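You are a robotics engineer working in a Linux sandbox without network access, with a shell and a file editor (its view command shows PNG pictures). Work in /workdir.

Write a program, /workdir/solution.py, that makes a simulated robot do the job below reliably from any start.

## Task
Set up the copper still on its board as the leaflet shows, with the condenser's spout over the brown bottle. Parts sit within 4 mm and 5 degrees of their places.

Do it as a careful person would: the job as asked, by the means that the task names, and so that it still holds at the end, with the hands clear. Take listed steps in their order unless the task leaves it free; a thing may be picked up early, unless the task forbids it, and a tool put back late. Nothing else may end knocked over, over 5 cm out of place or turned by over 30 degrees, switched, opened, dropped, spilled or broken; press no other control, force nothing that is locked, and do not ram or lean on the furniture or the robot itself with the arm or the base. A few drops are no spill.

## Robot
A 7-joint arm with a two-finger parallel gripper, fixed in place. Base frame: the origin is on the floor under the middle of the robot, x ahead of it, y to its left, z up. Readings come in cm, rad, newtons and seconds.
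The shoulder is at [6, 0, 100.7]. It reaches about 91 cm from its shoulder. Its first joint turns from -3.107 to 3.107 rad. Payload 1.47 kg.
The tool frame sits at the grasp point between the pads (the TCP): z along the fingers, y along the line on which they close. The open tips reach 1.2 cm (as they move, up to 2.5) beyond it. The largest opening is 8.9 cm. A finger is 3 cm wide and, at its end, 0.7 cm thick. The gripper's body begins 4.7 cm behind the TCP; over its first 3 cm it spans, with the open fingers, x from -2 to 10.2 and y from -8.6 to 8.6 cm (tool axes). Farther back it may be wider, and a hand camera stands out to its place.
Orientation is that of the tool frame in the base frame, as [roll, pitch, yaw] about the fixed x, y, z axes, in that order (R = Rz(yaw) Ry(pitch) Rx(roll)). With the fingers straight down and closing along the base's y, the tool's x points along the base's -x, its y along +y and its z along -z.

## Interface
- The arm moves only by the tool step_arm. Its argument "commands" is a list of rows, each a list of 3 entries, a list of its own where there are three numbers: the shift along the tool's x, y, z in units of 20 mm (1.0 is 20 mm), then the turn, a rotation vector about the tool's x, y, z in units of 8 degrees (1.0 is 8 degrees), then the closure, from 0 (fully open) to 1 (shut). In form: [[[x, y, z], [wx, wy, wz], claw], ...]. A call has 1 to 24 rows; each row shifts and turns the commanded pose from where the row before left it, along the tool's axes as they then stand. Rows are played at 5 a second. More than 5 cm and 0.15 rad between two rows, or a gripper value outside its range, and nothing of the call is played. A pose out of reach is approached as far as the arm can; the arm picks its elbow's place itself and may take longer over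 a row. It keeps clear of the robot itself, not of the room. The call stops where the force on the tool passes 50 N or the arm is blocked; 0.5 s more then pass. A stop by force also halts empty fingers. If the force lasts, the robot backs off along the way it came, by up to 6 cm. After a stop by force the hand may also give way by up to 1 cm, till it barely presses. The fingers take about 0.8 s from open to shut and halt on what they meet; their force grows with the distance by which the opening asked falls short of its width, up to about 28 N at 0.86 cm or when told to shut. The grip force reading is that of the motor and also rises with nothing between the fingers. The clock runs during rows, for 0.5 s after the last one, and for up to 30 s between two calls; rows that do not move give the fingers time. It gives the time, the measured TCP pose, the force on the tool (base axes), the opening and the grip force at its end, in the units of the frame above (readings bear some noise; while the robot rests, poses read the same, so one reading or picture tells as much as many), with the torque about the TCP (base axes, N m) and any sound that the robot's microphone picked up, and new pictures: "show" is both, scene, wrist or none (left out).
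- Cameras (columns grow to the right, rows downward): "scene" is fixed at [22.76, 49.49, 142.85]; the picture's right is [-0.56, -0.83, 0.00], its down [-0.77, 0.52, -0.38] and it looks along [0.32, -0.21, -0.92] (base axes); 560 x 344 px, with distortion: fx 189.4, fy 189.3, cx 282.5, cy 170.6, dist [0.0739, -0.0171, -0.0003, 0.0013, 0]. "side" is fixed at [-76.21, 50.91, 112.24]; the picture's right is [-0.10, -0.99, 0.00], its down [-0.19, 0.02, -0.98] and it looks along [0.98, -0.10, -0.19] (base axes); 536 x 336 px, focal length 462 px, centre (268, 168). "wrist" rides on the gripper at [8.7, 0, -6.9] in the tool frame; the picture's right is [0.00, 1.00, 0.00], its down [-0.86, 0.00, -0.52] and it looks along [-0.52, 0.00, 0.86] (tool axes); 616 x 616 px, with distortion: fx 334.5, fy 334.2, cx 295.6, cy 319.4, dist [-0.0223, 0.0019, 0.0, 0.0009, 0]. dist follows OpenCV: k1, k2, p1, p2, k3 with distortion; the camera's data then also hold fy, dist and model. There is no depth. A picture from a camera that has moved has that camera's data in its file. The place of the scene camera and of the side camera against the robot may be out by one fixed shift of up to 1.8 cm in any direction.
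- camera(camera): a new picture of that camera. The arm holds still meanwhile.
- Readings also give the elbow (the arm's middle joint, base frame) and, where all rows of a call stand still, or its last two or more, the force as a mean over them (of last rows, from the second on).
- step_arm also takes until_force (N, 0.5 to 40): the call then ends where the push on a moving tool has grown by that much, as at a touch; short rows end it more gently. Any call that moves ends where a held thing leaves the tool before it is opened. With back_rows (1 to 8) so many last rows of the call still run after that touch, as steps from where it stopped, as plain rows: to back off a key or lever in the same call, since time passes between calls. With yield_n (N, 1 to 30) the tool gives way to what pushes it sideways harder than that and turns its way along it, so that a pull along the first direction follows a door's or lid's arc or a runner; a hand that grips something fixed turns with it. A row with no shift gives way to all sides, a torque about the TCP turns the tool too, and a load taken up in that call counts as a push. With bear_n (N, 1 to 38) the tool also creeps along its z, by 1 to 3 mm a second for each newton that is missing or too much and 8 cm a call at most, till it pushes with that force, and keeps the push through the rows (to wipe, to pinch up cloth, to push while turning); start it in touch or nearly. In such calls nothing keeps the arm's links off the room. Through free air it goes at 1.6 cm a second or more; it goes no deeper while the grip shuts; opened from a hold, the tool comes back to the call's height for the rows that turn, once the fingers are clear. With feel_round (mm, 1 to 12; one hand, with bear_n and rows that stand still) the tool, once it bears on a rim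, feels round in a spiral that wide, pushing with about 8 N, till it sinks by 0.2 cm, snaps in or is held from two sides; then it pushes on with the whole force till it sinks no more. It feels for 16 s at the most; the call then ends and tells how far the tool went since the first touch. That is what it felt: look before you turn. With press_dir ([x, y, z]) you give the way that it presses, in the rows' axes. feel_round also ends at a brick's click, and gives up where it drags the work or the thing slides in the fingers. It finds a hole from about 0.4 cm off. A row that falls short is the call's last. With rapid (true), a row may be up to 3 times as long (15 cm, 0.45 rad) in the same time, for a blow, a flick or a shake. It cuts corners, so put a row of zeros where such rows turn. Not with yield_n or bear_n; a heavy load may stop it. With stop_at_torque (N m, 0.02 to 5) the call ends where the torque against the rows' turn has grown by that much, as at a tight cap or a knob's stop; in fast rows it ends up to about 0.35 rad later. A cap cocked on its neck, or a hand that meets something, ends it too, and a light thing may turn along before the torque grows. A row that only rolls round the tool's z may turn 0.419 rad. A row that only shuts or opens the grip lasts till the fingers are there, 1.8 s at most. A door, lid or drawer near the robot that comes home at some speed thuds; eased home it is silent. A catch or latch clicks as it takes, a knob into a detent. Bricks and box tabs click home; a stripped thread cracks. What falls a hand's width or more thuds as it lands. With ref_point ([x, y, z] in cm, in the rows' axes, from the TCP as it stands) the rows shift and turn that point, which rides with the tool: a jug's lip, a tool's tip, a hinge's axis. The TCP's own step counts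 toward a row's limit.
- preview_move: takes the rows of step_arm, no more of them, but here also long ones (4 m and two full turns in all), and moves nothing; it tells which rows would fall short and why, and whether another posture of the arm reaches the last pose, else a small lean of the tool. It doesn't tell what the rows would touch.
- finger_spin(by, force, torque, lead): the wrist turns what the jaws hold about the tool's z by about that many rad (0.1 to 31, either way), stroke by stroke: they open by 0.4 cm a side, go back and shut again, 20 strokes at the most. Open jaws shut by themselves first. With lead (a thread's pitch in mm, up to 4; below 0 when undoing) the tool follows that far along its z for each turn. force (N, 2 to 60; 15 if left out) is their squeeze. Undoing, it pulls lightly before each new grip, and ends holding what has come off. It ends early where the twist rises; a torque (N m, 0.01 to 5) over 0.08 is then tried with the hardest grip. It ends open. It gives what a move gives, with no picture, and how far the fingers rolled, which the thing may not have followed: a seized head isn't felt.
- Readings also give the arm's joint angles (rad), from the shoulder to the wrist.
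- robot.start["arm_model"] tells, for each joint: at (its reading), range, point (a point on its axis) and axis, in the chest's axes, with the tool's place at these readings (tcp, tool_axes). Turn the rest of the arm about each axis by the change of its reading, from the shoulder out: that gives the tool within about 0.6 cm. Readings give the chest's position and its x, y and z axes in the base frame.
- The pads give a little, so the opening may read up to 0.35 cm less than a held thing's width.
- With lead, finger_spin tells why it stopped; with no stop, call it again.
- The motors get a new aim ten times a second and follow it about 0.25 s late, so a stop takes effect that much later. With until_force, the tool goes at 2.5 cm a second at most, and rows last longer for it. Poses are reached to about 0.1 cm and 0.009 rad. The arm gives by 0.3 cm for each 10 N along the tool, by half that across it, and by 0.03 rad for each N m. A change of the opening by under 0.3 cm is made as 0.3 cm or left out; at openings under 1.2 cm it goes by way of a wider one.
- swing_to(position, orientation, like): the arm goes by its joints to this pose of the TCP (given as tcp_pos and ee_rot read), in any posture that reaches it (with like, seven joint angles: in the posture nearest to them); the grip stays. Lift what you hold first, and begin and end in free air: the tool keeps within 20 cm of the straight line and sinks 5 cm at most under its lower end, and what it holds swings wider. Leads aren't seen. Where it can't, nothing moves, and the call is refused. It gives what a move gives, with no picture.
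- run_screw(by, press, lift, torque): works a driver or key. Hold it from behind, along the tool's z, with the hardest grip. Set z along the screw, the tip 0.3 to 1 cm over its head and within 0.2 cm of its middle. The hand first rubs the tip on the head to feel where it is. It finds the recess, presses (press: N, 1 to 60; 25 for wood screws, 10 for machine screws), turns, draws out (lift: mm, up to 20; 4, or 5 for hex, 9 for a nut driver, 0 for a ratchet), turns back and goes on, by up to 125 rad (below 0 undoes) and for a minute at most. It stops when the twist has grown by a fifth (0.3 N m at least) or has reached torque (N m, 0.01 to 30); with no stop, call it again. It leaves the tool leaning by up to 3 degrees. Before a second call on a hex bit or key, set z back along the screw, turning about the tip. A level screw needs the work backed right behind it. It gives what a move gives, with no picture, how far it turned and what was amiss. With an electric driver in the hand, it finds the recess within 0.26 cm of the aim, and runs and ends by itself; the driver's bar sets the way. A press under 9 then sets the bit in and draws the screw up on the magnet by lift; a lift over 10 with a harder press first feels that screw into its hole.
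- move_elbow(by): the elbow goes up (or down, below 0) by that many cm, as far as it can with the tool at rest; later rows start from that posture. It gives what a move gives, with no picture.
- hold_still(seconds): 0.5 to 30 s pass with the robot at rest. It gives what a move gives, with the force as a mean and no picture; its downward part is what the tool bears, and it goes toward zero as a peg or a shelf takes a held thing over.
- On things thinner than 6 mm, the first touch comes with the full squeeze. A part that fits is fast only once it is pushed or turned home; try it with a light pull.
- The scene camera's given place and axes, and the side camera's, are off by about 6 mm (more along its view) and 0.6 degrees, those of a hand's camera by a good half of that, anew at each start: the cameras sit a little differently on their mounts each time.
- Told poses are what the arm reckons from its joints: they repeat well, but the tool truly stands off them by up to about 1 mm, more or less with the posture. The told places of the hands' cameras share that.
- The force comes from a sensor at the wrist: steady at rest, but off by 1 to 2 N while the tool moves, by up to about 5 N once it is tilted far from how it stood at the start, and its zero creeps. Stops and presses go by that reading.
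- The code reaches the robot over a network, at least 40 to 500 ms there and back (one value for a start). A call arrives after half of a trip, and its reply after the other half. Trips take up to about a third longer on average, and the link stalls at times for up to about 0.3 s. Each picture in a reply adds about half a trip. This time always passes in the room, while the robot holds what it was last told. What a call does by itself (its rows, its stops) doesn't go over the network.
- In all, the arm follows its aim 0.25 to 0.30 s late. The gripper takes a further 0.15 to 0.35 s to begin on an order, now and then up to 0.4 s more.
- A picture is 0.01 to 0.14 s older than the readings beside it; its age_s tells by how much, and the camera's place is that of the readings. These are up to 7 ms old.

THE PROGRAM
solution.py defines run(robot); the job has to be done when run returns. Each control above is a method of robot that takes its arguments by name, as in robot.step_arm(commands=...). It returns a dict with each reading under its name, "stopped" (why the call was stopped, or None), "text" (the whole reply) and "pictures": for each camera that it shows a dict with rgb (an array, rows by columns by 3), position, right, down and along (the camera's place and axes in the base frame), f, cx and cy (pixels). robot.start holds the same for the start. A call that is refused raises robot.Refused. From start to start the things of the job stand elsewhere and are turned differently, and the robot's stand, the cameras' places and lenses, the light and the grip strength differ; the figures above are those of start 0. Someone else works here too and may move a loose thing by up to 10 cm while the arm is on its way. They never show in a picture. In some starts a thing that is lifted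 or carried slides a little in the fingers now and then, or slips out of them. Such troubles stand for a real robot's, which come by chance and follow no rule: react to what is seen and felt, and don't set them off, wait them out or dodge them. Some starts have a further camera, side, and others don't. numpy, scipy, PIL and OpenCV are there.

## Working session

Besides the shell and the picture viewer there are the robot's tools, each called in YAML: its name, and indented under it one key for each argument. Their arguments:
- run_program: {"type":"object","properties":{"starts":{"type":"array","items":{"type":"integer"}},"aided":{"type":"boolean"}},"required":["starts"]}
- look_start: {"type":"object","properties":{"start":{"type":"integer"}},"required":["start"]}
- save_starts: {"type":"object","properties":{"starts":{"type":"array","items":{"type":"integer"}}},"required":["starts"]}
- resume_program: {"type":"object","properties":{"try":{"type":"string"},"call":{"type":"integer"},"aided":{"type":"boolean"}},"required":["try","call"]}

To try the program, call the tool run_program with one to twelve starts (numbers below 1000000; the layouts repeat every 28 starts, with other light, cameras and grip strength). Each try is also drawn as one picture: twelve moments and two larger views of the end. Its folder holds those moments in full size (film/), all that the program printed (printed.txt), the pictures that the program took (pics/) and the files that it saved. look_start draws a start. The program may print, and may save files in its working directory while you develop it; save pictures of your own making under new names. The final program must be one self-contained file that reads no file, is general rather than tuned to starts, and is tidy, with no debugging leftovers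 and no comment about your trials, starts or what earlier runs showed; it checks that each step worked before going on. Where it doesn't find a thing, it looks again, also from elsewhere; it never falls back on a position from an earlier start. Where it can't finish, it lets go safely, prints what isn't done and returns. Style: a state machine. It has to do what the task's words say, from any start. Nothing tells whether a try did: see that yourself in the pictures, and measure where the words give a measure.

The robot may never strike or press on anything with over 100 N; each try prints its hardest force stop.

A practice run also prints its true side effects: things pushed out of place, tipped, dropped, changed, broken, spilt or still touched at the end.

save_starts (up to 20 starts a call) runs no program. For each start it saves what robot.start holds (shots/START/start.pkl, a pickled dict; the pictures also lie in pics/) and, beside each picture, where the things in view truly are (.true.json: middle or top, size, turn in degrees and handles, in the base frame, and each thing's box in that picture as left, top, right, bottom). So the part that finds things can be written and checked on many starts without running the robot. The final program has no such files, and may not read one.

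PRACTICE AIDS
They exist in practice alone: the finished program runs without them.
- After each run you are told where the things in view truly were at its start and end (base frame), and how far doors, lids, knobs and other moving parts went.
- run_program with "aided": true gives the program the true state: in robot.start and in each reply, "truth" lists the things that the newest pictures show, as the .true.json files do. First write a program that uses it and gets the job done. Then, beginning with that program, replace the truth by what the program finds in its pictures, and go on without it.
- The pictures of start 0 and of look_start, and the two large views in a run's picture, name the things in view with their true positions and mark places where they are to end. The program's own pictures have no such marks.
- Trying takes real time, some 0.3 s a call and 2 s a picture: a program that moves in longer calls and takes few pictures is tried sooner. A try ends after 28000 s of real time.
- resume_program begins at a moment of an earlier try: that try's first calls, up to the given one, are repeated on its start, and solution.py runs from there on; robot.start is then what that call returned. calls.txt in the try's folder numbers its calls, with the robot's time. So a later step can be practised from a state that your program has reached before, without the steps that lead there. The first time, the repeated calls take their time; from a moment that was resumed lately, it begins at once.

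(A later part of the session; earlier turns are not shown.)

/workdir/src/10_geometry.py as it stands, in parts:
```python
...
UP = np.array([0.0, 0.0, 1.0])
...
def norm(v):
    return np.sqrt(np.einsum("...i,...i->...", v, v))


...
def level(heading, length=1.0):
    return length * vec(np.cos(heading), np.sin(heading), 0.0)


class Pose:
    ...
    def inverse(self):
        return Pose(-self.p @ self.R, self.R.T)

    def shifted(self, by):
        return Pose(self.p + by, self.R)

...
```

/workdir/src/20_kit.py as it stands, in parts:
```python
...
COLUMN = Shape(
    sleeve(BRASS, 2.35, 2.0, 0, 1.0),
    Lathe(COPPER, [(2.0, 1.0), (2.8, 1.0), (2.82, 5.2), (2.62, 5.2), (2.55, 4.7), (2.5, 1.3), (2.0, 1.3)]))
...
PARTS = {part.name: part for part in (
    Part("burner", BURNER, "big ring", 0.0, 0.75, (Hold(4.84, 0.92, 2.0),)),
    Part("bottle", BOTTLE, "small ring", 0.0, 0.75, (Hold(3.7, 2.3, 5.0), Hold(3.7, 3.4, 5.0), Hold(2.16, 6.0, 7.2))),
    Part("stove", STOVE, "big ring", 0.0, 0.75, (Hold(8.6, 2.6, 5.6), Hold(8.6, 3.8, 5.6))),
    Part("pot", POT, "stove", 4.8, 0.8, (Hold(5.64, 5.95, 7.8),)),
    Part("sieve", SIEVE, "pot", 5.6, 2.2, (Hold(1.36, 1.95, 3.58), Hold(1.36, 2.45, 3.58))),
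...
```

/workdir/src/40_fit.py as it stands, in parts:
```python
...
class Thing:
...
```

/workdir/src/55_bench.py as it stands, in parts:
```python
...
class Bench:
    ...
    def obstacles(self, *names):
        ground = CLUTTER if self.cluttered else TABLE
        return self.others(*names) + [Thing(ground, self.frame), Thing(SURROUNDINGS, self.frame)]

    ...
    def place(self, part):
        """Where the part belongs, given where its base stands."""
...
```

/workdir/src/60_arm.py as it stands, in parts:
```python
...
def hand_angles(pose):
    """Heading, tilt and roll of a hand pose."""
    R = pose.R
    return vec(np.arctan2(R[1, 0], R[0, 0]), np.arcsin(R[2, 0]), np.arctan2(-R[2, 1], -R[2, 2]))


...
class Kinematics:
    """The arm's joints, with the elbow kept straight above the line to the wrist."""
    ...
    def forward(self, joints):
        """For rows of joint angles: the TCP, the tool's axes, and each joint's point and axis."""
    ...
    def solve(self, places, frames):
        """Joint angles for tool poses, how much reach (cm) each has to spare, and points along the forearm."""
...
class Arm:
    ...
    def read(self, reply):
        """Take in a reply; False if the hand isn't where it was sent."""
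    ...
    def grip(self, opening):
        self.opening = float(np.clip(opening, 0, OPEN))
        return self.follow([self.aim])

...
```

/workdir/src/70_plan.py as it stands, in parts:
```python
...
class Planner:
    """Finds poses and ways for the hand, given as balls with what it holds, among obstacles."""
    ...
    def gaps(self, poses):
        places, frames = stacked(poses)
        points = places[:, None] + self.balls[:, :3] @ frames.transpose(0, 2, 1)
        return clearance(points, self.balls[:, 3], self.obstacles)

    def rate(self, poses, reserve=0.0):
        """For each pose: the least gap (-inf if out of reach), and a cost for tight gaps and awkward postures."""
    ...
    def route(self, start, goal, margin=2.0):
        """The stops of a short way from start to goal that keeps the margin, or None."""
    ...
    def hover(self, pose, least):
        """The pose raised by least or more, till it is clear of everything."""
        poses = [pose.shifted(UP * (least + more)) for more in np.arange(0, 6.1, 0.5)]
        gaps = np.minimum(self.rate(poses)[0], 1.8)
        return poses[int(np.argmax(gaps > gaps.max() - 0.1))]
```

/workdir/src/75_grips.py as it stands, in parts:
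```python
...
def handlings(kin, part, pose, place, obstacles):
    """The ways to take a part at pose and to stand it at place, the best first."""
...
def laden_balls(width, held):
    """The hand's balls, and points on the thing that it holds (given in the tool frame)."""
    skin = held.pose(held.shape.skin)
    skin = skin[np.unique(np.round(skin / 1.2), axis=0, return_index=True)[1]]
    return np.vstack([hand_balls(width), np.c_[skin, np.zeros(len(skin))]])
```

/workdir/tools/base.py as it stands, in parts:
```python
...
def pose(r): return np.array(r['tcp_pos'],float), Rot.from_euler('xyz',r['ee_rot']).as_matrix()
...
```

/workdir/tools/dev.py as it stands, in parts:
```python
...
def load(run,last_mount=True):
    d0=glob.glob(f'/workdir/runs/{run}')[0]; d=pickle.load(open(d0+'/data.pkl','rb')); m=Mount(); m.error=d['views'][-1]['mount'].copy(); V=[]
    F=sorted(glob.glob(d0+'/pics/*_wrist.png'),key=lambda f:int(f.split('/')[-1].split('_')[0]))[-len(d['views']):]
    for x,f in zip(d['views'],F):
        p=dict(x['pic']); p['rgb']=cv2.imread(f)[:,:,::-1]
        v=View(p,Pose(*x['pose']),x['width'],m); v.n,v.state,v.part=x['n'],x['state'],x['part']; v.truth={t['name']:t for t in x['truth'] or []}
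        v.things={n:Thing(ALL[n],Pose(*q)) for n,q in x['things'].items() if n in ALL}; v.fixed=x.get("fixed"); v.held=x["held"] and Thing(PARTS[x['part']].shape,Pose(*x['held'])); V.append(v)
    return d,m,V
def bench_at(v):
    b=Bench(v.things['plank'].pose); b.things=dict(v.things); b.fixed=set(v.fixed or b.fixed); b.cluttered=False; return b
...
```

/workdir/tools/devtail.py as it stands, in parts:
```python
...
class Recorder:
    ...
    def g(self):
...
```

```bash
                REC['views'].append(dict(n=self.n, pic=p, state=CUR['state'], part=job.part and job.part.name, pose=(job.arm.pose.p, job.arm.pose.R), width=job.arm.width, truth=r.get('truth'), held=job.held and (job.held.pose.p, job.held.pose.R), things=dump(job), fixed=job.bench and set(job.bench.fixed), mount=job.arm.mount.error.copy()))
                return r
            P = Pose(r['tcp_pos'], Rotation.from_euler('xyz', r['ee_rot']).as_matrix()); A = Pose(k['position'], Rotation.from_euler('xyz', k['orientation']).as_matrix()) if name == 'swing_to' else job.arm.aim
            extra = [l for l in r['text'].split('\n') if not l.startswith(('time_s', 'tcp_pos', 'ee_rot', 'wrist_force', 'torque', 'grip_', 'joint', 'elbow', 'chest')) and l.strip()]
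            REC['calls'].append(dict(n=self.n, name=name, state=CUR['state'], pose=(P.p, P.R), aim=(A.p, A.R), joints=r['joint angles'], force=r['wrist_force'], width=r['grip_width'], stopped=r['stopped'], extra=extra, until=k.get('until_force'), rows=len(k.get('commands', [])), held=bool(job.held)))
            off = not P.near(A, 0.35, 0.035)
            if r.get('stopped') or off or any(w in r['text'] for w in ('thud', 'click', 'sound')):
                log('    #%d %s' % (self.n, name), 'until', k.get('until_force'), 'off', P.p - A.p, 'F', np.array(r['wrist_force']), 'w', r['grip_width'], 'foot %.2f' % ((P @ job.held.pose).p[2] - job.bench.frame.p[2]) if job.held else '', '|', ' / '.join(extra).replace('the force on the tool changed by as much as was asked', 'touch')[:150])
            if name == 'swing_to' and CUR['state'] != 'find_board': log('    #%d swing' % self.n, job.arm.joints[:3], '->', np.array(r['joint angles'][:3]))
            return r
        return call
def dump(job): return {n: (t.pose.p, t.pose.R) for n, t in job.bench.things.items()} if job.bench else {}
def traced(name):
    f = getattr(Job, name)
    def g(self):
        CUR['state'] = name; t = time.process_time(); before = self.held
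        try: nxt = f(self)
        except Exception: log(traceback.format_exc()); raise
        x = ''
        def err(n, pose):
            tf = true_foot(n)
            return '%s lean %.0f %s' % (n, np.degrees(pose.lean), '' if tf is None else 'err %s tilt %s yaw %.0f' % (pose.p - tf[0], tf[1], np.degrees(wrap(pose.yaw - rad(tf[2])))))
        p = self.part and self.part.name
        if name == 'identify': x = 'missing %s fallen %s' % ([q.name for q in self.bench.missing()], [(n, round(np.degrees(t.pose.lean))) for n, t in self.bench.things.items() if n in PARTS and t.pose.lean > .05])
        if name == 'choose' and nxt == self.approach: x = '%s %scost %.1f hand %s' % (p, 'PARK ' * self.parking, self.grip.cost, np.degrees(hand_angles(self.bench.things[p].pose @ self.grip.hand)).round())
        if name in ('approach', 'reach', 'check') and p in self.bench.things: x = err(p, self.bench.things[p].pose) + ' at %s' % self.bench.frame.local(self.bench.things[p].pose.p)
        if name == 'grasp': x = 'w %.2f' % self.arm.width
        if name in ('align', 'seat') and self.held and before is not self.held: x = 'refit %s ' % (self.held.pose.p - before.pose.p)
        if name == 'align' and self.held: x += err(p, self.arm.pose @ self.held.pose) + ' '.join(' | ' + err(n, self.bench.things[n].pose) for n in self.bench.bases(self.part) if n in self.bench.things)
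        if name == 'seat' and self.held: x += 'off %s' % (self.arm.pose.p - self.seated_hand().p)
        if nxt == self.look_again: x += ' missing %s' % [q.name for q in self.bench.missing()]
        if nxt == self.give_up: x += ' ' + self.problem
        log('%4d %5.0fs %-9s cpu %4.1f -> %s %s' % (self.arm.robot.n, self.arm.robot.t, name, time.process_time() - t, nxt and nxt.__name__, x))
        return nxt
    g.__name__ = name; setattr(Job, name, g)
for _n in STATES: hasattr(Job, _n) and traced(_n)
def run(robot):
    job = CUR['job'] = Job(Recorder(robot))
    try: job.run()
    finally:
        REC['start'] = {k: v for k, v in robot.start.items() if k != 'pictures'}; REC['things'] = dump(job); pickle.dump(REC, open('data.pkl', 'wb'))
E
sed -i 's/STATES="[^"]*"/STATES="find_board survey look_again identify choose approach reach grasp lift dropped carry align set_aside seat release check inspect give_up withdraw report"/' tools/build.sh
cat > tools/brief.py <<'E'
import sys,glob,re
normal={('find_board','survey'),('survey','identify'),('choose','approach'),('choose','choose'),('choose','inspect'),('approach','reach'),('reach','grasp'),('grasp','lift'),('lift','carry'),('carry','align'),('align','seat'),('seat','release'),('release','check'),('check','choose'),('inspect','withdraw'),('withdraw','report'),('report','None'),('dropped','look_again'),('look_again','identify'),('lift','set_aside'),('set_aside','seat')}
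mx=int(sys.argv[2]) if len(sys.argv)>2 else 14
for d in sorted(glob.glob('/workdir/runs/%s*'%sys.argv[1]),key=lambda d:int(d.split('start')[-1])):
    L=open(d+'/log.txt').read().split('\n'); out=[]; part=''; touches=[]; sw=0; last=0; end=''
    for l in L:
        m=re.match(r'\s*(\d+)\s+(\d+)s (\w+)\s+cpu\s+\S+ -> (\w+) ?(.*)',l)
        if m:
            if m[3]=='choose' and m[4]=='approach': part=m[5].split(' ')[0]
            if m[3]=='seat' and len(touches)>1: out.append('   %s touches %s'%(part,' '.join(touches)))
            if m[3]=='seat': touches=[]
            slow=m[3]=='check' and int(m[1])-last>1 and part!='cup'
            if ((m[3],m[4]) not in normal and m[5]!='missing [] fallen []') or 'refit' in m[5] or 'PARK' in m[5] or slow: out.append('%s %s %s>%s %s'%(m[1],part,m[3],m[4],m[5].split(' | ')[0][:110]))
            last=int(m[1]); end=m[2]
        elif ' swing [' in l: sw+=1
        elif 'until 7' in l and 'left the' not in l: touches.append(re.search(r'foot (\S+)',l)[1])
        elif l.strip(): out.append(l[:200])
    print('==',d.split('/')[-1],'calls',last,'t',end,'swings',sw,open(d+'/printed.txt').read().strip()[:150]); out and print(*out[:mx],sep='\n')
E
sed -i 's/ v.held=x\[.held.\]/ v.fixed=x.get("fixed"); v.held=x["held"]/; s/b.things=dict(v.things); b.cluttered=False/b.things=dict(v.things); b.fixed=set(v.fixed or b.fixed); b.cluttered=False/' tools/dev.py
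tools/build.sh; time python tools/t_survey.py
```

```text
 0 burn 0.2/52 bott 0.1/44 stov 0.2/56 pot 0.1/54 siev 0.1/64 colu 0.2/43 head 0.1/53 cup 0.2/46 y1 coil 0.2/50 pipe 0.1/45 y0 thermometer MISSING [(np.float64(19.1), 11, 0.36), (np.float64(18.4), 64, 0.37), (np.float64(19.1), 13, 0.35), (np.float64(17.6), 20, 0.34)] 1 1 11
 2 burn 0.1/50 bott 0.0/43 stov 0.0/55 pot 0.1/55 siev 0.1/65 colu 0.1/55 head 0.1/52 cup 0.1/49 y-0 coil 0.0/48 pipe 0.0/46 y0 ther 0.1/61 1 1 12
 3 burn 0.1/50 bott 0.2/38 stov 0.2/49 pot 0.1/52 siev 0.2/58 colu 0.2/55 head 0.2/52 cup 0.2/46 y2 coil 0.2/46 pipe 0.1/44 y0 thermometer MISSING [(np.float64(32.5), 61, 0.23), (np.float64(32.0), 0, 0.22), (np.float64(32.9), 92, 0.22), (np.float64(32.9), 15, 0.2)] 1 1 11
 5 burn 0.1/51 bott 0.1/42 stov 0.1/53 pot 0.1/53 siev 0.1/61 colu 0.0/49 head 0.1/48 cup 0.1/47 y-0 coil 0.1/49 pipe 0.0/44 y0 ther 0.0/68 1 1 11
 8 burn 0.1/58 bott 0.1/44 stov 0.1/59 pot 0.1/55 siev 0.1/65 colu 0.1/49 head 0.1/53 cup 0.1/52 y1 coil 0.1/50 pipe 0.1/47 y-0 ther 0.0/69 1 1 11
11 burn 0.2/47 bott 0.2/43 stov 0.2/51 pot 0.2/53 siev 0.2/61 colu 0.2/52 head 0.2/49 cup 0.2/45 y-1 coil 0.2/49 pipe 0.2/44 y-0 ther 0.1/59 2 1 12
17 burn 0.2/57 bott 0.2/48 stov 0.2/59 pot 0.2/54 siev 0.2/64 colu 0.2/52 head 0.2/48 cup 0.2/52 y1 coil 0.2/45 pipe 0.2/46 y-0 ther 0.2/63 1 1 10
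20 burn 0.1/53 bott 0.1/47 stov 0.1/58 pot 0.1/55 siev 0.1/63 colu 0.1/58 head 0.1/53 cup 0.1/52 y-1 coil 0.1/47 pipe 0.1/47 y-0 ther 0.9/49 lean11(37) 2 1 11
23 burn 0.2/58 bott 0.2/48 stov 0.2/58 pot 0.1/54 siev 0.2/64 colu 0.3/52 head 0.2/52 cup 0.2/48 y-0 coil 0.1/47 pipe 0.1/45 y-0 ther 0.3/65 1 1 11
25 burn 0.2/54 bott 0.1/45 stov 0.2/58 pot 0.2/55 siev 0.2/61 colu 0.2/54 head 0.2/50 cup 0.2/50 y-1 coil 0.1/46 pipe 0.2/46 y-0 ther 0.2/68 1 1 13
27 burn 0.1/53 bott 0.1/53 stov 0.1/53 pot 0.1/53 siev 0.1/63 colu 0.1/39 head 0.1/54 cup 0.1/48 y-0 coil 0.1/42 pipe 0.1/46 y0 ther 0.1/65 1 1 13
real	2m38.568s
user	2m36.374s
sys	0m0.725s
```

run_program:
  starts: [8,6,2,1,27,9]
  aided: true

```text
start 8: the program ran to its end; ended at 631 s after 336 calls; force stops 0; side effects: none; picture: runs/016_start8/film.png
truly, at the start (base frame, cm): spirit burner middle [27.4, 30.6, 75.1], turned 105.0 degrees; stove ring middle [23.2, 51.2, 75.8], turned -38.0 degrees; copper pot middle [11.9, 42.4, 76.9], turned -11.0 degrees; herb sieve middle [22.0, 36.0, 74.8], turned -53.0 degrees; herb column middle [43.5, 50.5, 75.6], turned -26.0 degrees; onion head middle [31.9, 58.2, 76.6], turned -146.0 degrees; receiver bottle middle [53.4, 11.8, 76.6], turned -60.0 degrees; condenser cup middle [56.1, 0.6, 76.3], turned -130.0 degrees; cooling coil middle [37.9, 23.5, 77.5], turned -62.0 degrees; swan neck pipe middle [33.8, 19.6, 79.7], turned -45.0 degrees; dial thermometer middle [50.1, 16.5, 74.8], turned -123.0 degrees; mug middle [70.0, -31.8, 95.7], turned -45.0 degrees
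truly, at the end (base frame, cm): spirit burner middle [39.8, 35.5, 76.7], turned 105.0 degrees; stove ring middle [39.7, 35.5, 77.4], turned -38.0 degrees; copper pot middle [39.8, 35.5, 83.3], turned -21.0 degrees; herb sieve middle [39.9, 35.6, 86.8], turned -34.0 degrees; herb column middle [39.9, 35.5, 88.8], turned -23.0 degrees; onion head middle [39.9, 35.5, 94.0], turned 155.0 degrees; receiver bottle middle [52.6, 22.7, 78.2], turned -69.0 degrees; condenser cup middle [49.3, 25.9, 86.0], turned -49.0 degrees; cooling coil middle [48.1, 27.5, 87.6], turned -62.0 degrees; swan neck pipe middle [44.0, 31.4, 96.4], turned -44.0 degrees; dial thermometer middle [40.9, 34.3, 102.1], turned -115.0 degrees; still leaflet middle [62.7, 31.2, 87.5], turned -48.0 degrees
truly, parts that move: kettle lid turns from 0 (shut) to 82 (open) degrees: -0 at the start, -0 to -0 on the way, -0 at the end; kettle switch turns from 0 (shut) to 14 (open) degrees: 0 at the start, 0 to 0 on the way, 0 at the end
The still is set up.

start 6: the program ran to its end; ended at 627 s after 341 calls; force stops 0; side effects: none; picture: runs/016_start6/film.png
truly, at the start (base frame, cm): spirit burner middle [27.2, 49.8, 75.1], turned -113.0 degrees; stove ring middle [26.8, 66.0, 75.8], turned -39.0 degrees; copper pot middle [17.9, 57.5, 76.9], turned -42.0 degrees; herb sieve middle [41.3, 66.0, 74.8], turned -118.0 degrees; herb column middle [32.6, 56.7, 75.6], turned 35.0 degrees; onion head middle [36.1, 75.7, 76.6], turned -34.0 degrees; receiver bottle middle [62.8, 31.9, 76.6], turned 41.0 degrees; condenser cup middle [53.5, 26.7, 76.3], turned 157.0 degrees; cooling coil middle [70.6, 26.2, 77.5], turned 163.0 degrees; swan neck pipe middle [37.4, 37.3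, 79.7], turned -45.0 degrees; dial thermometer middle [43.3, 42.4, 74.8], turned 126.0 degrees; mug middle [73.5, -14.2, 95.7], turned -45.0 degrees
truly, at the end (base frame, cm): spirit burner middle [43.5, 53.3, 76.7], turned -113.0 degrees; stove ring middle [43.5, 53.3, 77.4], turned -39.0 degrees; copper pot middle [43.6, 53.4, 83.3], turned -41.0 degrees; herb sieve middle [43.5, 53.3, 86.8], turned -121.0 degrees; herb column middle [43.6, 53.4, 88.8], turned 5.0 degrees; onion head middle [43.6, 53.3, 94.0], turned -74.0 degrees; receiver bottle middle [56.1, 40.4, 78.2], turned 21.0 degrees; condenser cup middle [53.1, 43.6, 86.0], turned -45.0 degrees; cooling coil middle [51.6, 45.0, 87.6], turned -167.0 degrees; swan neck pipe middle [47.7, 49.2, 96.4], turned -46.0 degrees; dial thermometer middle [44.8, 52.3, 102.1], turned 121.0 degrees
truly, parts that move: kettle lid turns from 0 (shut) to 82 (open) degrees: -0 at the start, -0 to -0 on the way, -0 at the end; kettle switch turns from 0 (shut) to 14 (open) degrees: 0 at the start, 0 to 0 on the way, 0 at the end
The still is set up.

start 2: the program ran to its end; ended at 602 s after 307 calls; force stops 0; side effects: none; picture: runs/016_start2/film.png
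truly, at the start (base frame, cm): spirit burner middle [20.3, 43.7, 75.1], turned -63.0 degrees; stove ring middle [22.7, 57.1, 75.8], turned -32.0 degrees; copper pot middle [10.3, 51.4, 76.9], turned -46.0 degrees; herb sieve middle [33.2, 36.4, 74.8], turned 57.0 degrees; herb column middle [37.4, 63.2, 75.6], turned 118.0 degrees; onion head middle [28.3, 71.9, 76.6], turned 166.0 degrees; receiver bottle middle [43.2, 15.2, 76.6], turned -107.0 degrees; condenser cup middle [47.8, 25.3, 76.3], turned 57.0 degrees; cooling coil middle [61.2, 24.1, 77.5], turned -51.0 degrees; swan neck pipe middle [30.3, 30.2, 79.7], turned -45.0 degrees; dial thermometer middle [32.1, 21.7, 74.8], turned 13.0 degrees; still leaflet middle [57.1, 44.0, 87.5], turned -45.0 degrees
truly, at the end (base frame, cm): spirit burner middle [36.3, 46.2, 76.7], turned -62.0 degrees; stove ring middle [36.3, 46.3, 77.4], turned -32.0 degrees; copper pot middle [36.3, 46.2, 83.3], turned -46.0 degrees; herb sieve middle [36.4, 46.2, 86.8], turned 57.0 degrees; herb column middle [36.3, 46.3, 88.8], turned 158.0 degrees; onion head middle [36.2, 46.3, 94.0], turned 96.0 degrees; receiver bottle middle [49.1, 33.3, 78.2], turned -157.0 degrees; condenser cup middle [45.9, 36.7, 86.0], turned -45.0 degrees; cooling coil middle [44.5, 38.2, 87.6], turned -41.0 degrees; swan neck pipe middle [40.4, 42.3, 96.4], turned -45.0 degrees; dial thermometer middle [37.3, 45.2, 102.1], turned 17.0 degrees
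truly, parts that move: kettle lid turns from 0 (shut) to 82 (open) degrees: -0 at the start, -0 to -0 on the way, -0 at the end; kettle switch turns from 0 (shut) to 14 (open) degrees: 0 at the start, 0 to 0 on the way, 0 at the end
The still is set up.

start 1: the program ran to its end; ended at 713 s after 361 calls; force stops 0; side effects: none; picture: runs/016_start1/film.png
truly, at the start (base frame, cm): spirit burner middle [37.9, 18.3, 75.1], turned 3.0 degrees; stove ring middle [46.7, 28.8, 75.8], turned 91.0 degrees; copper pot middle [33.6, 29.1, 76.9], turned -97.0 degrees; herb sieve middle [39.3, -7.6, 74.8], turned 48.0 degrees; herb column middle [56.8, 16.3, 75.6], turned 151.0 degrees; onion head middle [58.8, 26.1, 76.6], turned -102.0 degrees; receiver bottle middle [47.5, -32.1, 76.6], turned 1.0 degrees; condenser cup middle [36.8, -24.4, 76.3], turned 0.0 degrees; cooling coil middle [48.4, -23.7, 77.5], turned 63.0 degrees; swan neck pipe middle [32.8, -0.1, 79.7], turned -90.0 degrees; dial thermometer middle [41.7, 6.1, 74.8], turned 92.0 degrees; still leaflet middle [61.6, -11.0, 87.5], turned -90.0 degrees
truly, at the end (base frame, cm): spirit burner middle [48.4, 7.0, 76.7], turned 12.0 degrees; stove ring middle [48.4, 7.0, 77.4], turned 95.0 degrees; copper pot middle [48.2, 7.0, 83.3], turned -98.0 degrees; herb sieve middle [48.2, 6.9, 86.8], turned -42.0 degrees; herb column middle [48.3, 7.0, 88.8], turned 125.0 degrees; onion head middle [48.2, 7.0, 94.0], turned -152.0 degrees; receiver bottle middle [48.4, -11.2, 78.2], turned -128.0 degrees; condenser cup middle [48.5, -6.6, 86.0], turned -88.0 degrees; cooling coil middle [48.5, -4.6, 87.6], turned 63.0 degrees; swan neck pipe middle [39.1, -3.8, 74.4], turned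 -46.0 degrees; dial thermometer middle [51.2, 21.0, 74.8], turned 73.0 degrees; still leaflet middle [61.6, -11.0, 87.5], turned -90.0 degrees
truly, parts that move: kettle lid turns from 0 (shut) to 82 (open) degrees: -0 at the start, -0 to -0 on the way, -0 at the end; kettle switch turns from 0 (shut) to 14 (open) degrees: 0 at the start, 0 to 0 on the way, 0 at the end
Not in place: pipe, thermometer. Reason: the pipe is nowhere to be seen.

start 27: the program ran to its end; ended at 614 s after 301 calls; force stops 0; side effects: none; picture: runs/016_start27/film.png
truly, at the start (base frame, cm): spirit burner middle [65.0, 30.3, 75.1], turned -91.0 degrees; stove ring middle [54.5, 33.5, 75.8], turned -104.0 degrees; copper pot middle [39.9, 24.1, 76.9], turned -104.0 degrees; herb sieve middle [43.3, 6.9, 74.8], turned -115.0 degrees; herb column middle [71.1, 21.0, 75.6], turned 100.0 degrees; onion head middle [61.6, 20.9, 76.6], turned -166.0 degrees; receiver bottle middle [50.8, -26.0, 76.6], turned -91.0 degrees; condenser cup middle [38.7, -21.1, 76.3], turned 64.0 degrees; cooling coil middle [48.5, -18.3, 77.5], turned 156.0 degrees; swan neck pipe middle [37.8, 4.9, 79.7], turned -90.0 degrees; dial thermometer middle [45.4, -6.6, 74.8], turned -3.0 degrees; still leaflet middle [67.7, -8.0, 87.5], turned -90.0 degrees
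truly, at the end (base frame, cm): spirit burner middle [53.3, 12.0, 76.7], turned -91.0 degrees; stove ring middle [53.3, 12.0, 77.4], turned -104.0 degrees; copper pot middle [53.2, 12.0, 83.3], turned -104.0 degrees; herb sieve middle [53.2, 12.0, 86.8], turned -114.0 degrees; herb column middle [53.2, 12.0, 88.8], turned -20.0 degrees; onion head middle [53.3, 12.0, 94.0], turned 175.0 degrees; receiver bottle middle [53.3, -6.1, 78.2], turned -70.0 degrees; condenser cup middle [53.3, -1.5, 86.0], turned -90.0 degrees; cooling coil middle [53.4, 0.5, 87.6], turned 156.0 degrees; swan neck pipe middle [53.3, 6.3, 96.4], turned -89.0 degrees; dial thermometer middle [53.3, 10.6, 102.1], turned 7.0 degrees; still leaflet middle [67.7, -8.0, 87.5], turned -90.0 degrees
truly, parts that move: kettle lid turns from 0 (shut) to 82 (open) degrees: -0 at the start, -0 to -0 on the way, -0 at the end; kettle switch turns from 0 (shut) to 14 (open) degrees: 0 at the start, 0 to 0 on the way, 0 at the end
The still is set up.

start 9: the program ran to its end; ended at 644 s after 342 calls; force stops 0; side effects: none; picture: runs/016_start9/film.png
truly, at the start (base frame, cm): spirit burner middle [17.6, 40.6, 75.1], turned -111.0 degrees; stove ring middle [15.1, 58.5, 75.8], turned -156.0 degrees; copper pot middle [9.1, 47.2, 76.9], turned -45.0 degrees; herb sieve middle [24.7, 52.7, 74.8], turned -78.0 degrees; herb column middle [34.4, 58.5, 75.6], turned -75.0 degrees; onion head middle [25.2, 65.6, 76.6], turned -40.0 degrees; receiver bottle middle [39.9, 21.4, 76.6], turned 80.0 degrees; condenser cup middle [49.6, 11.1, 76.3], turned 127.0 degrees; cooling coil middle [54.0, 23.2, 77.5], turned -91.0 degrees; swan neck pipe middle [26.8, 26.7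, 79.7], turned -45.0 degrees; dial thermometer middle [31.8, 31.7, 74.8], turned 144.0 degrees; still leaflet middle [57.2, 38.2, 87.5], turned -44.0 degrees
truly, at the end (base frame, cm): spirit burner middle [32.7, 42.6, 76.7], turned -111.0 degrees; stove ring middle [32.7, 42.7, 77.4], turned -156.0 degrees; copper pot middle [32.7, 42.6, 83.3], turned -45.0 degrees; herb sieve middle [32.7, 42.6, 86.8], turned -88.0 degrees; herb column middle [32.7, 42.6, 88.8], turned -75.0 degrees; onion head middle [32.7, 42.7, 94.0], turned -91.0 degrees; receiver bottle middle [45.5, 29.8, 78.2], turned 20.0 degrees; condenser cup middle [42.3, 33.2, 86.0], turned -45.0 degrees; cooling coil middle [40.9, 34.7, 87.6], turned -91.0 degrees; swan neck pipe middle [36.8, 38.7, 96.4], turned -45.0 degrees; dial thermometer middle [33.7, 41.7, 102.1], turned 142.0 degrees; still leaflet middle [57.2, 38.2, 87.5], turned -44.0 degrees
truly, parts that move: kettle lid turns from 0 (shut) to 82 (open) degrees: -0 at the start, -0 to -0 on the way, -0 at the end; kettle switch turns from 0 (shut) to 14 (open) degrees: 0 at the start, 0 to 0 on the way, 0 at the end
The still is set up.
```

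```bash
cd /workdir; python tools/brief.py 016 22; grep -n "cup lean" runs/016_start8/log.txt | cut -c1-150; python - <<'E'
import pickle,glob,numpy as np
from scipy.spatial.transform import Rotation as Ro
np.set_printoptions(precision=3,suppress=True,linewidth=170)
for f in sorted(glob.glob('runs/016*/data.pkl')):
    C=pickle.load(open(f,'rb'))['calls']; F=[c for c in C if not c['stopped'] and c['name']=='step_arm' and np.linalg.norm(c['force'])<2.5]
    E=np.array([c['pose'][0]-c['aim'][0] for c in F]); A=np.array([Ro.from_matrix(c['pose'][1].T@c['aim'][1]).magnitude() for c in F])
    print(f[5:17],'mean',E.mean(0),'sd',E.std(0),'max',abs(E).max(0),'ang',np.percentile(A,[50,90,100]),'j3 max',max(abs(c['joints'][2]) for c in C[5:]))
print({x for c in C for x in c['extra'] if 'stopped in' not in x}.__repr__()[:600])
E
```

```text
== 016_start1 calls 361 t 713 swings 31 Not in place: pipe, thermometer. Reason: the pipe is nowhere to be seen.
23  identify>choose missing [] fallen [('thermometer', 10)]
23 thermometer choose>approach thermometer PARK cost 0.7 hand [-7.  0.  2.]
50 burner approach>look_again  missing ['burner']
80 burner align>seat refit [ 0.03 -0.02  0.33] burner lean 1 err [-0.08  0.09 -0.02] tilt 0 yaw -12
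237 cup align>seat refit [0.08 0.03 0.  ] cup lean 0 err [-0.05  0.07 -0.07] tilt 0 yaw -2
    #284 step_arm until None off [-3.23  1.72 -5.56] F [ 0.5 -0.5  0.2] w 0.36 foot 16.05 | heard: thud / stopped in row 6: the held thing left the tool; the commanded pose is now the measured one
284 pipe carry>dropped 
301 pipe identify>survey missing ['pipe'] fallen []
329 pipe identify>survey missing ['pipe'] fallen []
359 pipe identify>choose missing ['pipe'] fallen []
359 pipe choose>give_up  the pipe is nowhere to be seen
359 pipe give_up>withdraw 
== 016_start2 calls 307 t 602 swings 15 The still is set up.
146 column carry>carry 
146 column carry>carry 
146 column carry>set_aside 
    #250 step_arm until None off [0.03 0.07 0.59] F [0.6 0.3 0. ] w 3.47  | mean force: [0.64, 0.35, 0.17]
    #251 step_arm until None off [ 0.   -0.03 -0.41] F [0.5 0.9 0.3] w 3.47  | 
    #253 step_arm until None off [-0.03 -0.1  -0.44] F [0.4 0.4 0.1] w 3.2  | 
== 016_start6 calls 341 t 627 swings 13 The still is set up.
   head touches 17.39 17.39
    #180 step_arm until None off [-0.04  0.    0.6 ] F [0.4 0.  0.6] w 3.57  | mean force: [0.28, 0.07, 0.63]
    #181 step_arm until None off [ 0.02 -0.   -0.56] F [0.3 0.2 0.4] w 3.57  | 
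    #193 step_arm until None off [ 2.82 -5.12 -6.08] F [0.1 0.3 0.3] w 4.69 foot 6.65 | stopped in row 8: the held thing left the tool; the commanded pose is now the measured one
193 cup carry>dropped 
220 cup align>seat refit [-0.57  0.05 -0.1 ] cup lean 1 err [ 0.06 -0.22  0.12] tilt 2 yaw 6
    #282 step_arm until None off [-0.01  0.03  0.58] F [ 0.3 -0.2  0.4] w 3.57  | mean force: [0.23, -0.18, 0.48]
    #283 step_arm until None off [-0.04 -0.06 -0.37] F [0.1 0.  0.2] w 3.57  | 
== 016_start8 calls 336 t 631 swings 17 The still is set up.
123 sieve reach>look_again  missing ['sieve']
170 column carry>carry 
170 column carry>carry 
170 column carry>set_aside 
    #171 step_arm until None off [14.    0.66 -3.09] F [0.  0.1 0.1] w 4.53 foot 2.91 | stopped in row 4: the held thing left the tool; the commanded pose is now the measured one
171 column seat>dropped off [14.    0.66  2.91]
244 cup align>seat refit [-0.16 -0.02 -0.01] cup lean 0 err [-0.01 -0.06 -0.03] tilt 0 yaw 3
321 thermometer align>seat refit [-0.04 -0.01 -0.1 ] thermometer lean 0 err [-0.08 -0.03  0.09] tilt 1 yaw 55
== 016_start9 calls 342 t 644 swings 18 The still is set up.
136 column approach>look_again  missing ['column']
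159 column carry>carry 
159 column carry>carry 
159 column carry>set_aside 
   column touches 13.20 13.20
    #187 step_arm until None off [-0.04 -0.01  0.61] F [-0.1  0.1  0.1] w 7.28  | mean force: [-0.11, 0.11, 0.34]
    #188 step_arm until None off [ 0.01 -0.05 -0.45] F [-0.4  0.3  0.2] w 7.28  | 
217 cup approach>look_again  missing ['cup']
== 016_start27 calls 301 t 614 swings 18 The still is set up.
26  identify>choose missing [] fallen [('thermometer', 6)]
121: 232   444s approach  cpu  0.9 -> reach cup lean 0 err [ 0.06  0.02 -0.04] tilt 0 yaw -1 at [-11.08 -28.76   0.  ]
122: 235   449s reach     cpu  0.2 -> grasp cup lean 0 err [ 0.04  0.02 -0.04] tilt 0 yaw -0 at [-11.09 -28.75   0.  ]
127: 244   462s align     cpu  0.4 -> seat refit [-0.16 -0.02 -0.01] cup lean 0 err [-0.01 -0.06 -0.03] tilt 0 yaw 3 | stand lean 0 
131: 257   488s check     cpu  2.7 -> choose cup lean 0 err [-0.02  0.   -0.03] tilt 0 yaw 1 at [ 0.03 -4.14  9.71]
140: 273   511s align     cpu  0.4 -> seat coil lean 0 err [-0.   -0.07 -0.06] tilt 0 yaw 107 | cup lean 0 err [ 0.    0.02 -0.03] tilt 0 yaw 0
016_start1/d mean [-0.001  0.008 -0.007] sd [0.073 0.047 0.046] max [0.194 0.118 0.157] ang [0.004 0.006 0.01 ] j3 max 1.751
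016_start2/d mean [-0.029 -0.02  -0.006] sd [0.054 0.056 0.073] max [0.188 0.209 0.59 ] ang [0.003 0.006 0.01 ] j3 max 1.854
016_start27/ mean [-0.033 -0.002 -0.013] sd [0.054 0.041 0.048] max [0.175 0.109 0.179] ang [0.003 0.005 0.009] j3 max 1.182
016_start6/d mean [-0.003 -0.014 -0.001] sd [0.039 0.046 0.084] max [0.119 0.158 0.6  ] ang [0.003 0.005 0.01 ] j3 max 0.761
016_start8/d mean [-0.012 -0.027 -0.01 ] sd [0.057 0.044 0.039] max [0.173 0.159 0.126] ang [0.003 0.007 0.011] j3 max 1.052
016_start9/d mean [-0.018 -0.015 -0.008] sd [0.045 0.048 0.069] max [0.158 0.13  0.61 ] ang [0.004 0.006 0.012] j3 max 1.208
{'mean force: [-0.04, 0.41, 0.09]', 'mean force: [-0.3, 0.03, -0.15]', 'mean force: [-0.07, -0.05, 0.43]', 'mean force: [-0.58, 0.25, 0.02]', 'mean force: [-0.77, -0.09, 0.04]', 'mean force: [-0.11, 0.11, 0.34]', 'mean force: [-0.02, 0.21, 0.32]', 'mean force: [0.06, -0.26, 0.54]', 'mean force: [0.05, -0.07, 0.25]', 'mean force: [-0.1, 0.33, 0.11]', 'mean force: [0.05, 0.04, 0.23]', 'mean force: [-0.03, 0.23, 0.32]', 'mean force: [0.12, 0.06, 0.57]', 'mean force: [0.67, -0.48, 0.18]', 'mean force: [0.2, 0.09, 0.73]', 'mean force: [-0.08, -0.03, 0.44]', 'mean force: [0.07, -0.13, 0.38]', 'mean 
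```

```bash
cd /workdir; cat > /tmp/c1.py <<'E'
exec(open('/workdir/tools/dev.py').read())
for r in ['016_start2','016_start9']:
    d,m,V=load(r); kin=Kinematics(d['start'])
    v=[v for v in V if v.state=='reach' and v.part=='column'][0]; b=bench_at(v); part=PARTS['column']
    h=handlings(kin,part,b.things['column'].pose,b.place(part),b.obstacles('column'))[0]
    print(r,np.degrees([h.grip.heading,h.grip.tilt]),h.cost,np.degrees(hand_angles(h.goal@h.grip.hand)))
    held=Thing(COLUMN,v.tool.inverse()@b.things.pop('column').pose); pl=Planner(kin,laden_balls(5.6,held),b.obstacles())
    hand=h.goal@held.pose.inverse(); hv=pl.hover(hand,3); names=list(b.things)+['table','surr']
    print('hover',hv.p-hand.p,pl.rate([hv]),[(names[i],g.round(1)) for i,g in enumerate(pl.gaps([hv])[:,0]) if g<2])
    hd=hand_angles(hv)[0]
    print(pl.rate([hv.shifted(level(hd,-back)+level(hd+np.pi/2,aside)+UP*up) for back in (-3,1,5,9) for aside in (-7,-3,3,7) for up in (0,4)],0.3)[0])
    c=[c for c in d['calls'] if c['state']=='lift' and c['n']>v.n][0]; st=Pose(*c['aim']); print('start',st.p-v.tool.p,[(names[i],g.round(2)) for i,g in enumerate(pl.gaps([st])[:,0]) if g<2])
    print(pl.route(st,hv.shifted(UP*4)))
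for r in sorted(glob.glob('/workdir/runs/016*')):
    d=pickle.load(open(r+'/data.pkl','rb')); kin=Kinematics(d['start']); C=d['calls'][5:]
    J=np.array([c['joints'] for c in C]); I=kin.solve(np.array([c['pose'][0] for c in C]),np.array([c['pose'][1] for c in C]))[0]
    E=norm(kin.forward(J)[2][:,3]-kin.forward(I)[2][:,3]); lim=np.minimum(J-kin.range[:,0],kin.range[:,1]-J).min(0)
    print(r[-8:],'elbow off',np.percentile(E,[50,90,99,100]),'limits',lim,'j2',np.percentile(J[:,1],[0,10,50]))
print([(c['n'],*np.round(c['joints'][:3],2).tolist()) for c in C[10:60]])
E
python /tmp/c1.py
```

```text
016_start2 [320.  20.] 1.3274765096846977 [54.87 20.   -0.  ]
hover [0.  0.  3.5] (array([1.83]), array([0.])) [('sieve', np.float64(1.8))]
[3.   3.   1.75 3.   1.91 3.   3.   3.   3.   3.   1.19 3.   1.26 3.   3.   3.   3.   3.   2.68 3.   2.69 3.   3.   3.   3.   3.   3.   3.   3.   3.   3.   3.  ]
start [0.16 0.06 0.81] [('leaflet', np.float64(1.81)), ('table', np.float64(0.8)), ('surr', np.float64(1.79))]
None
016_start9 [ 0. 20.] 1.1819040856983793 [54.96 20.   -0.  ]
hover [0.  0.  3.5] (array([1.81]), array([0.])) [('sieve', np.float64(1.8))]
[3.   3.   1.85 3.   1.77 3.   3.   3.   3.   3.   1.2  3.   1.17 3.   3.   3.   3.   3.   2.68 3.   2.66 3.   3.   3.   3.   3.   3.   3.   3.   3.   3.   3.  ]
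start [-0.03  0.01  0.78] [('leaflet', np.float64(1.95)), ('table', np.float64(0.77)), ('surr', np.float64(1.03))]
None
6_start1 elbow off [ 0.92  6.2  15.5  24.26] limits [1.18 0.95 1.3  0.27 2.3  1.61 0.81] j2 [-1.07 -0.65 -0.21]
6_start2 elbow off [0.65 2.65 6.68 8.19] limits [0.13 1.08 1.2  0.35 2.36 1.41 0.74] j2 [-0.92 -0.21  0.26]
_start27 elbow off [ 0.67  2.89  9.58 11.4 ] limits [2.14 0.81 1.87 0.36 2.32 1.29 0.69] j2 [-1.21 -0.31  0.08]
6_start6 elbow off [0.92 3.07 5.11 5.83] limits [1.38 0.87 2.29 0.56 2.2  1.57 0.8 ] j2 [-0.57  0.13  0.48]
6_start8 elbow off [0.62 3.1  6.85 9.27] limits [1.23 0.89 2.   0.38 2.24 1.41 0.46] j2 [-1.14 -0.3   0.05]
6_start9 elbow off [ 0.65  2.76  9.07 12.99] limits [1.39 0.89 1.85 0.32 2.27 1.41 0.41] j2 [-1.13 -0.31  0.09]
[(25, 1.0, 0.18, 0.26), (27, 1.0, -0.1, 0.31), (29, 1.18, -0.1, 0.13), (30, 1.15, 0.09, 0.15), (32, 1.15, 0.09, 0.14), (33, 1.24, 0.24, 0.04), (35, 1.24, 0.25, 0.04), (36, 1.24, 0.25, 0.04), (37, 1.24, 0.22, 0.05), (38, 1.23, 0.14, 0.06), (39, 1.04, 0.3, -0.09), (41, 1.07, 0.19, -0.07), (43, 1.06, 0.35, -0.05), (44, 1.06, 0.36, -0.05), (45, 1.05, 0.4, -0.04), (46, 1.05, 0.4, -0.04), (47, 1.05, 0.28, -0.04), (49, 1.04, 0.23, -0.03), (50, 0.74, -0.52, -0.26), (52, 0.67, -0.01, -0.1), (54, 0.67, -0.01, -0.1), (55, 0.66, 0.15, -0.09), (57, 0.66, 0.15, -0.09), (58, 0.66, 0.15, -0.09), (59, 0.66, 0.12, -0.09), (60, 0.66, 0.04, -0.09), (61, 0.73, 0.13, -0.09), (63, 0.74, 0.34, -0.14), (65, 0.77, 0.28, -0.13), (66, 0.77, 0.31, -0.12), (67, 0.77, 0.35, -0.12), (68, 0.77, 0.35, -0.12), (69, 0.77, 0.23, -0.13), (71, 0.77, 0.18, -0.12), (72, 0.98, 0.21, 0.38), (74, 1.35, 0.2, -0.02), (75, 1.5, 0.56, -0.1), (77, 1.5, 0.56, -0.1), (78, 1.48, 0.66, -0.08), (80, 1.48, 0.66, -0.08), (81, 1.48, 0.66, -0.08), (82, 1.48, 0.65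, -0.08), (83, 1.51, 0.58, -0.11), (84, 1.24, 0.09, -0.22), (86, 1.27, 0.28, -0.27), (87, 1.25, 0.34, -0.25), (88, 1.25, 0.36, -0.24), (89, 1.24, 0.4, -0.23), (90, 1.24, 0.4, -0.23), (91, 1.24, 0.28, -0.24)]
```

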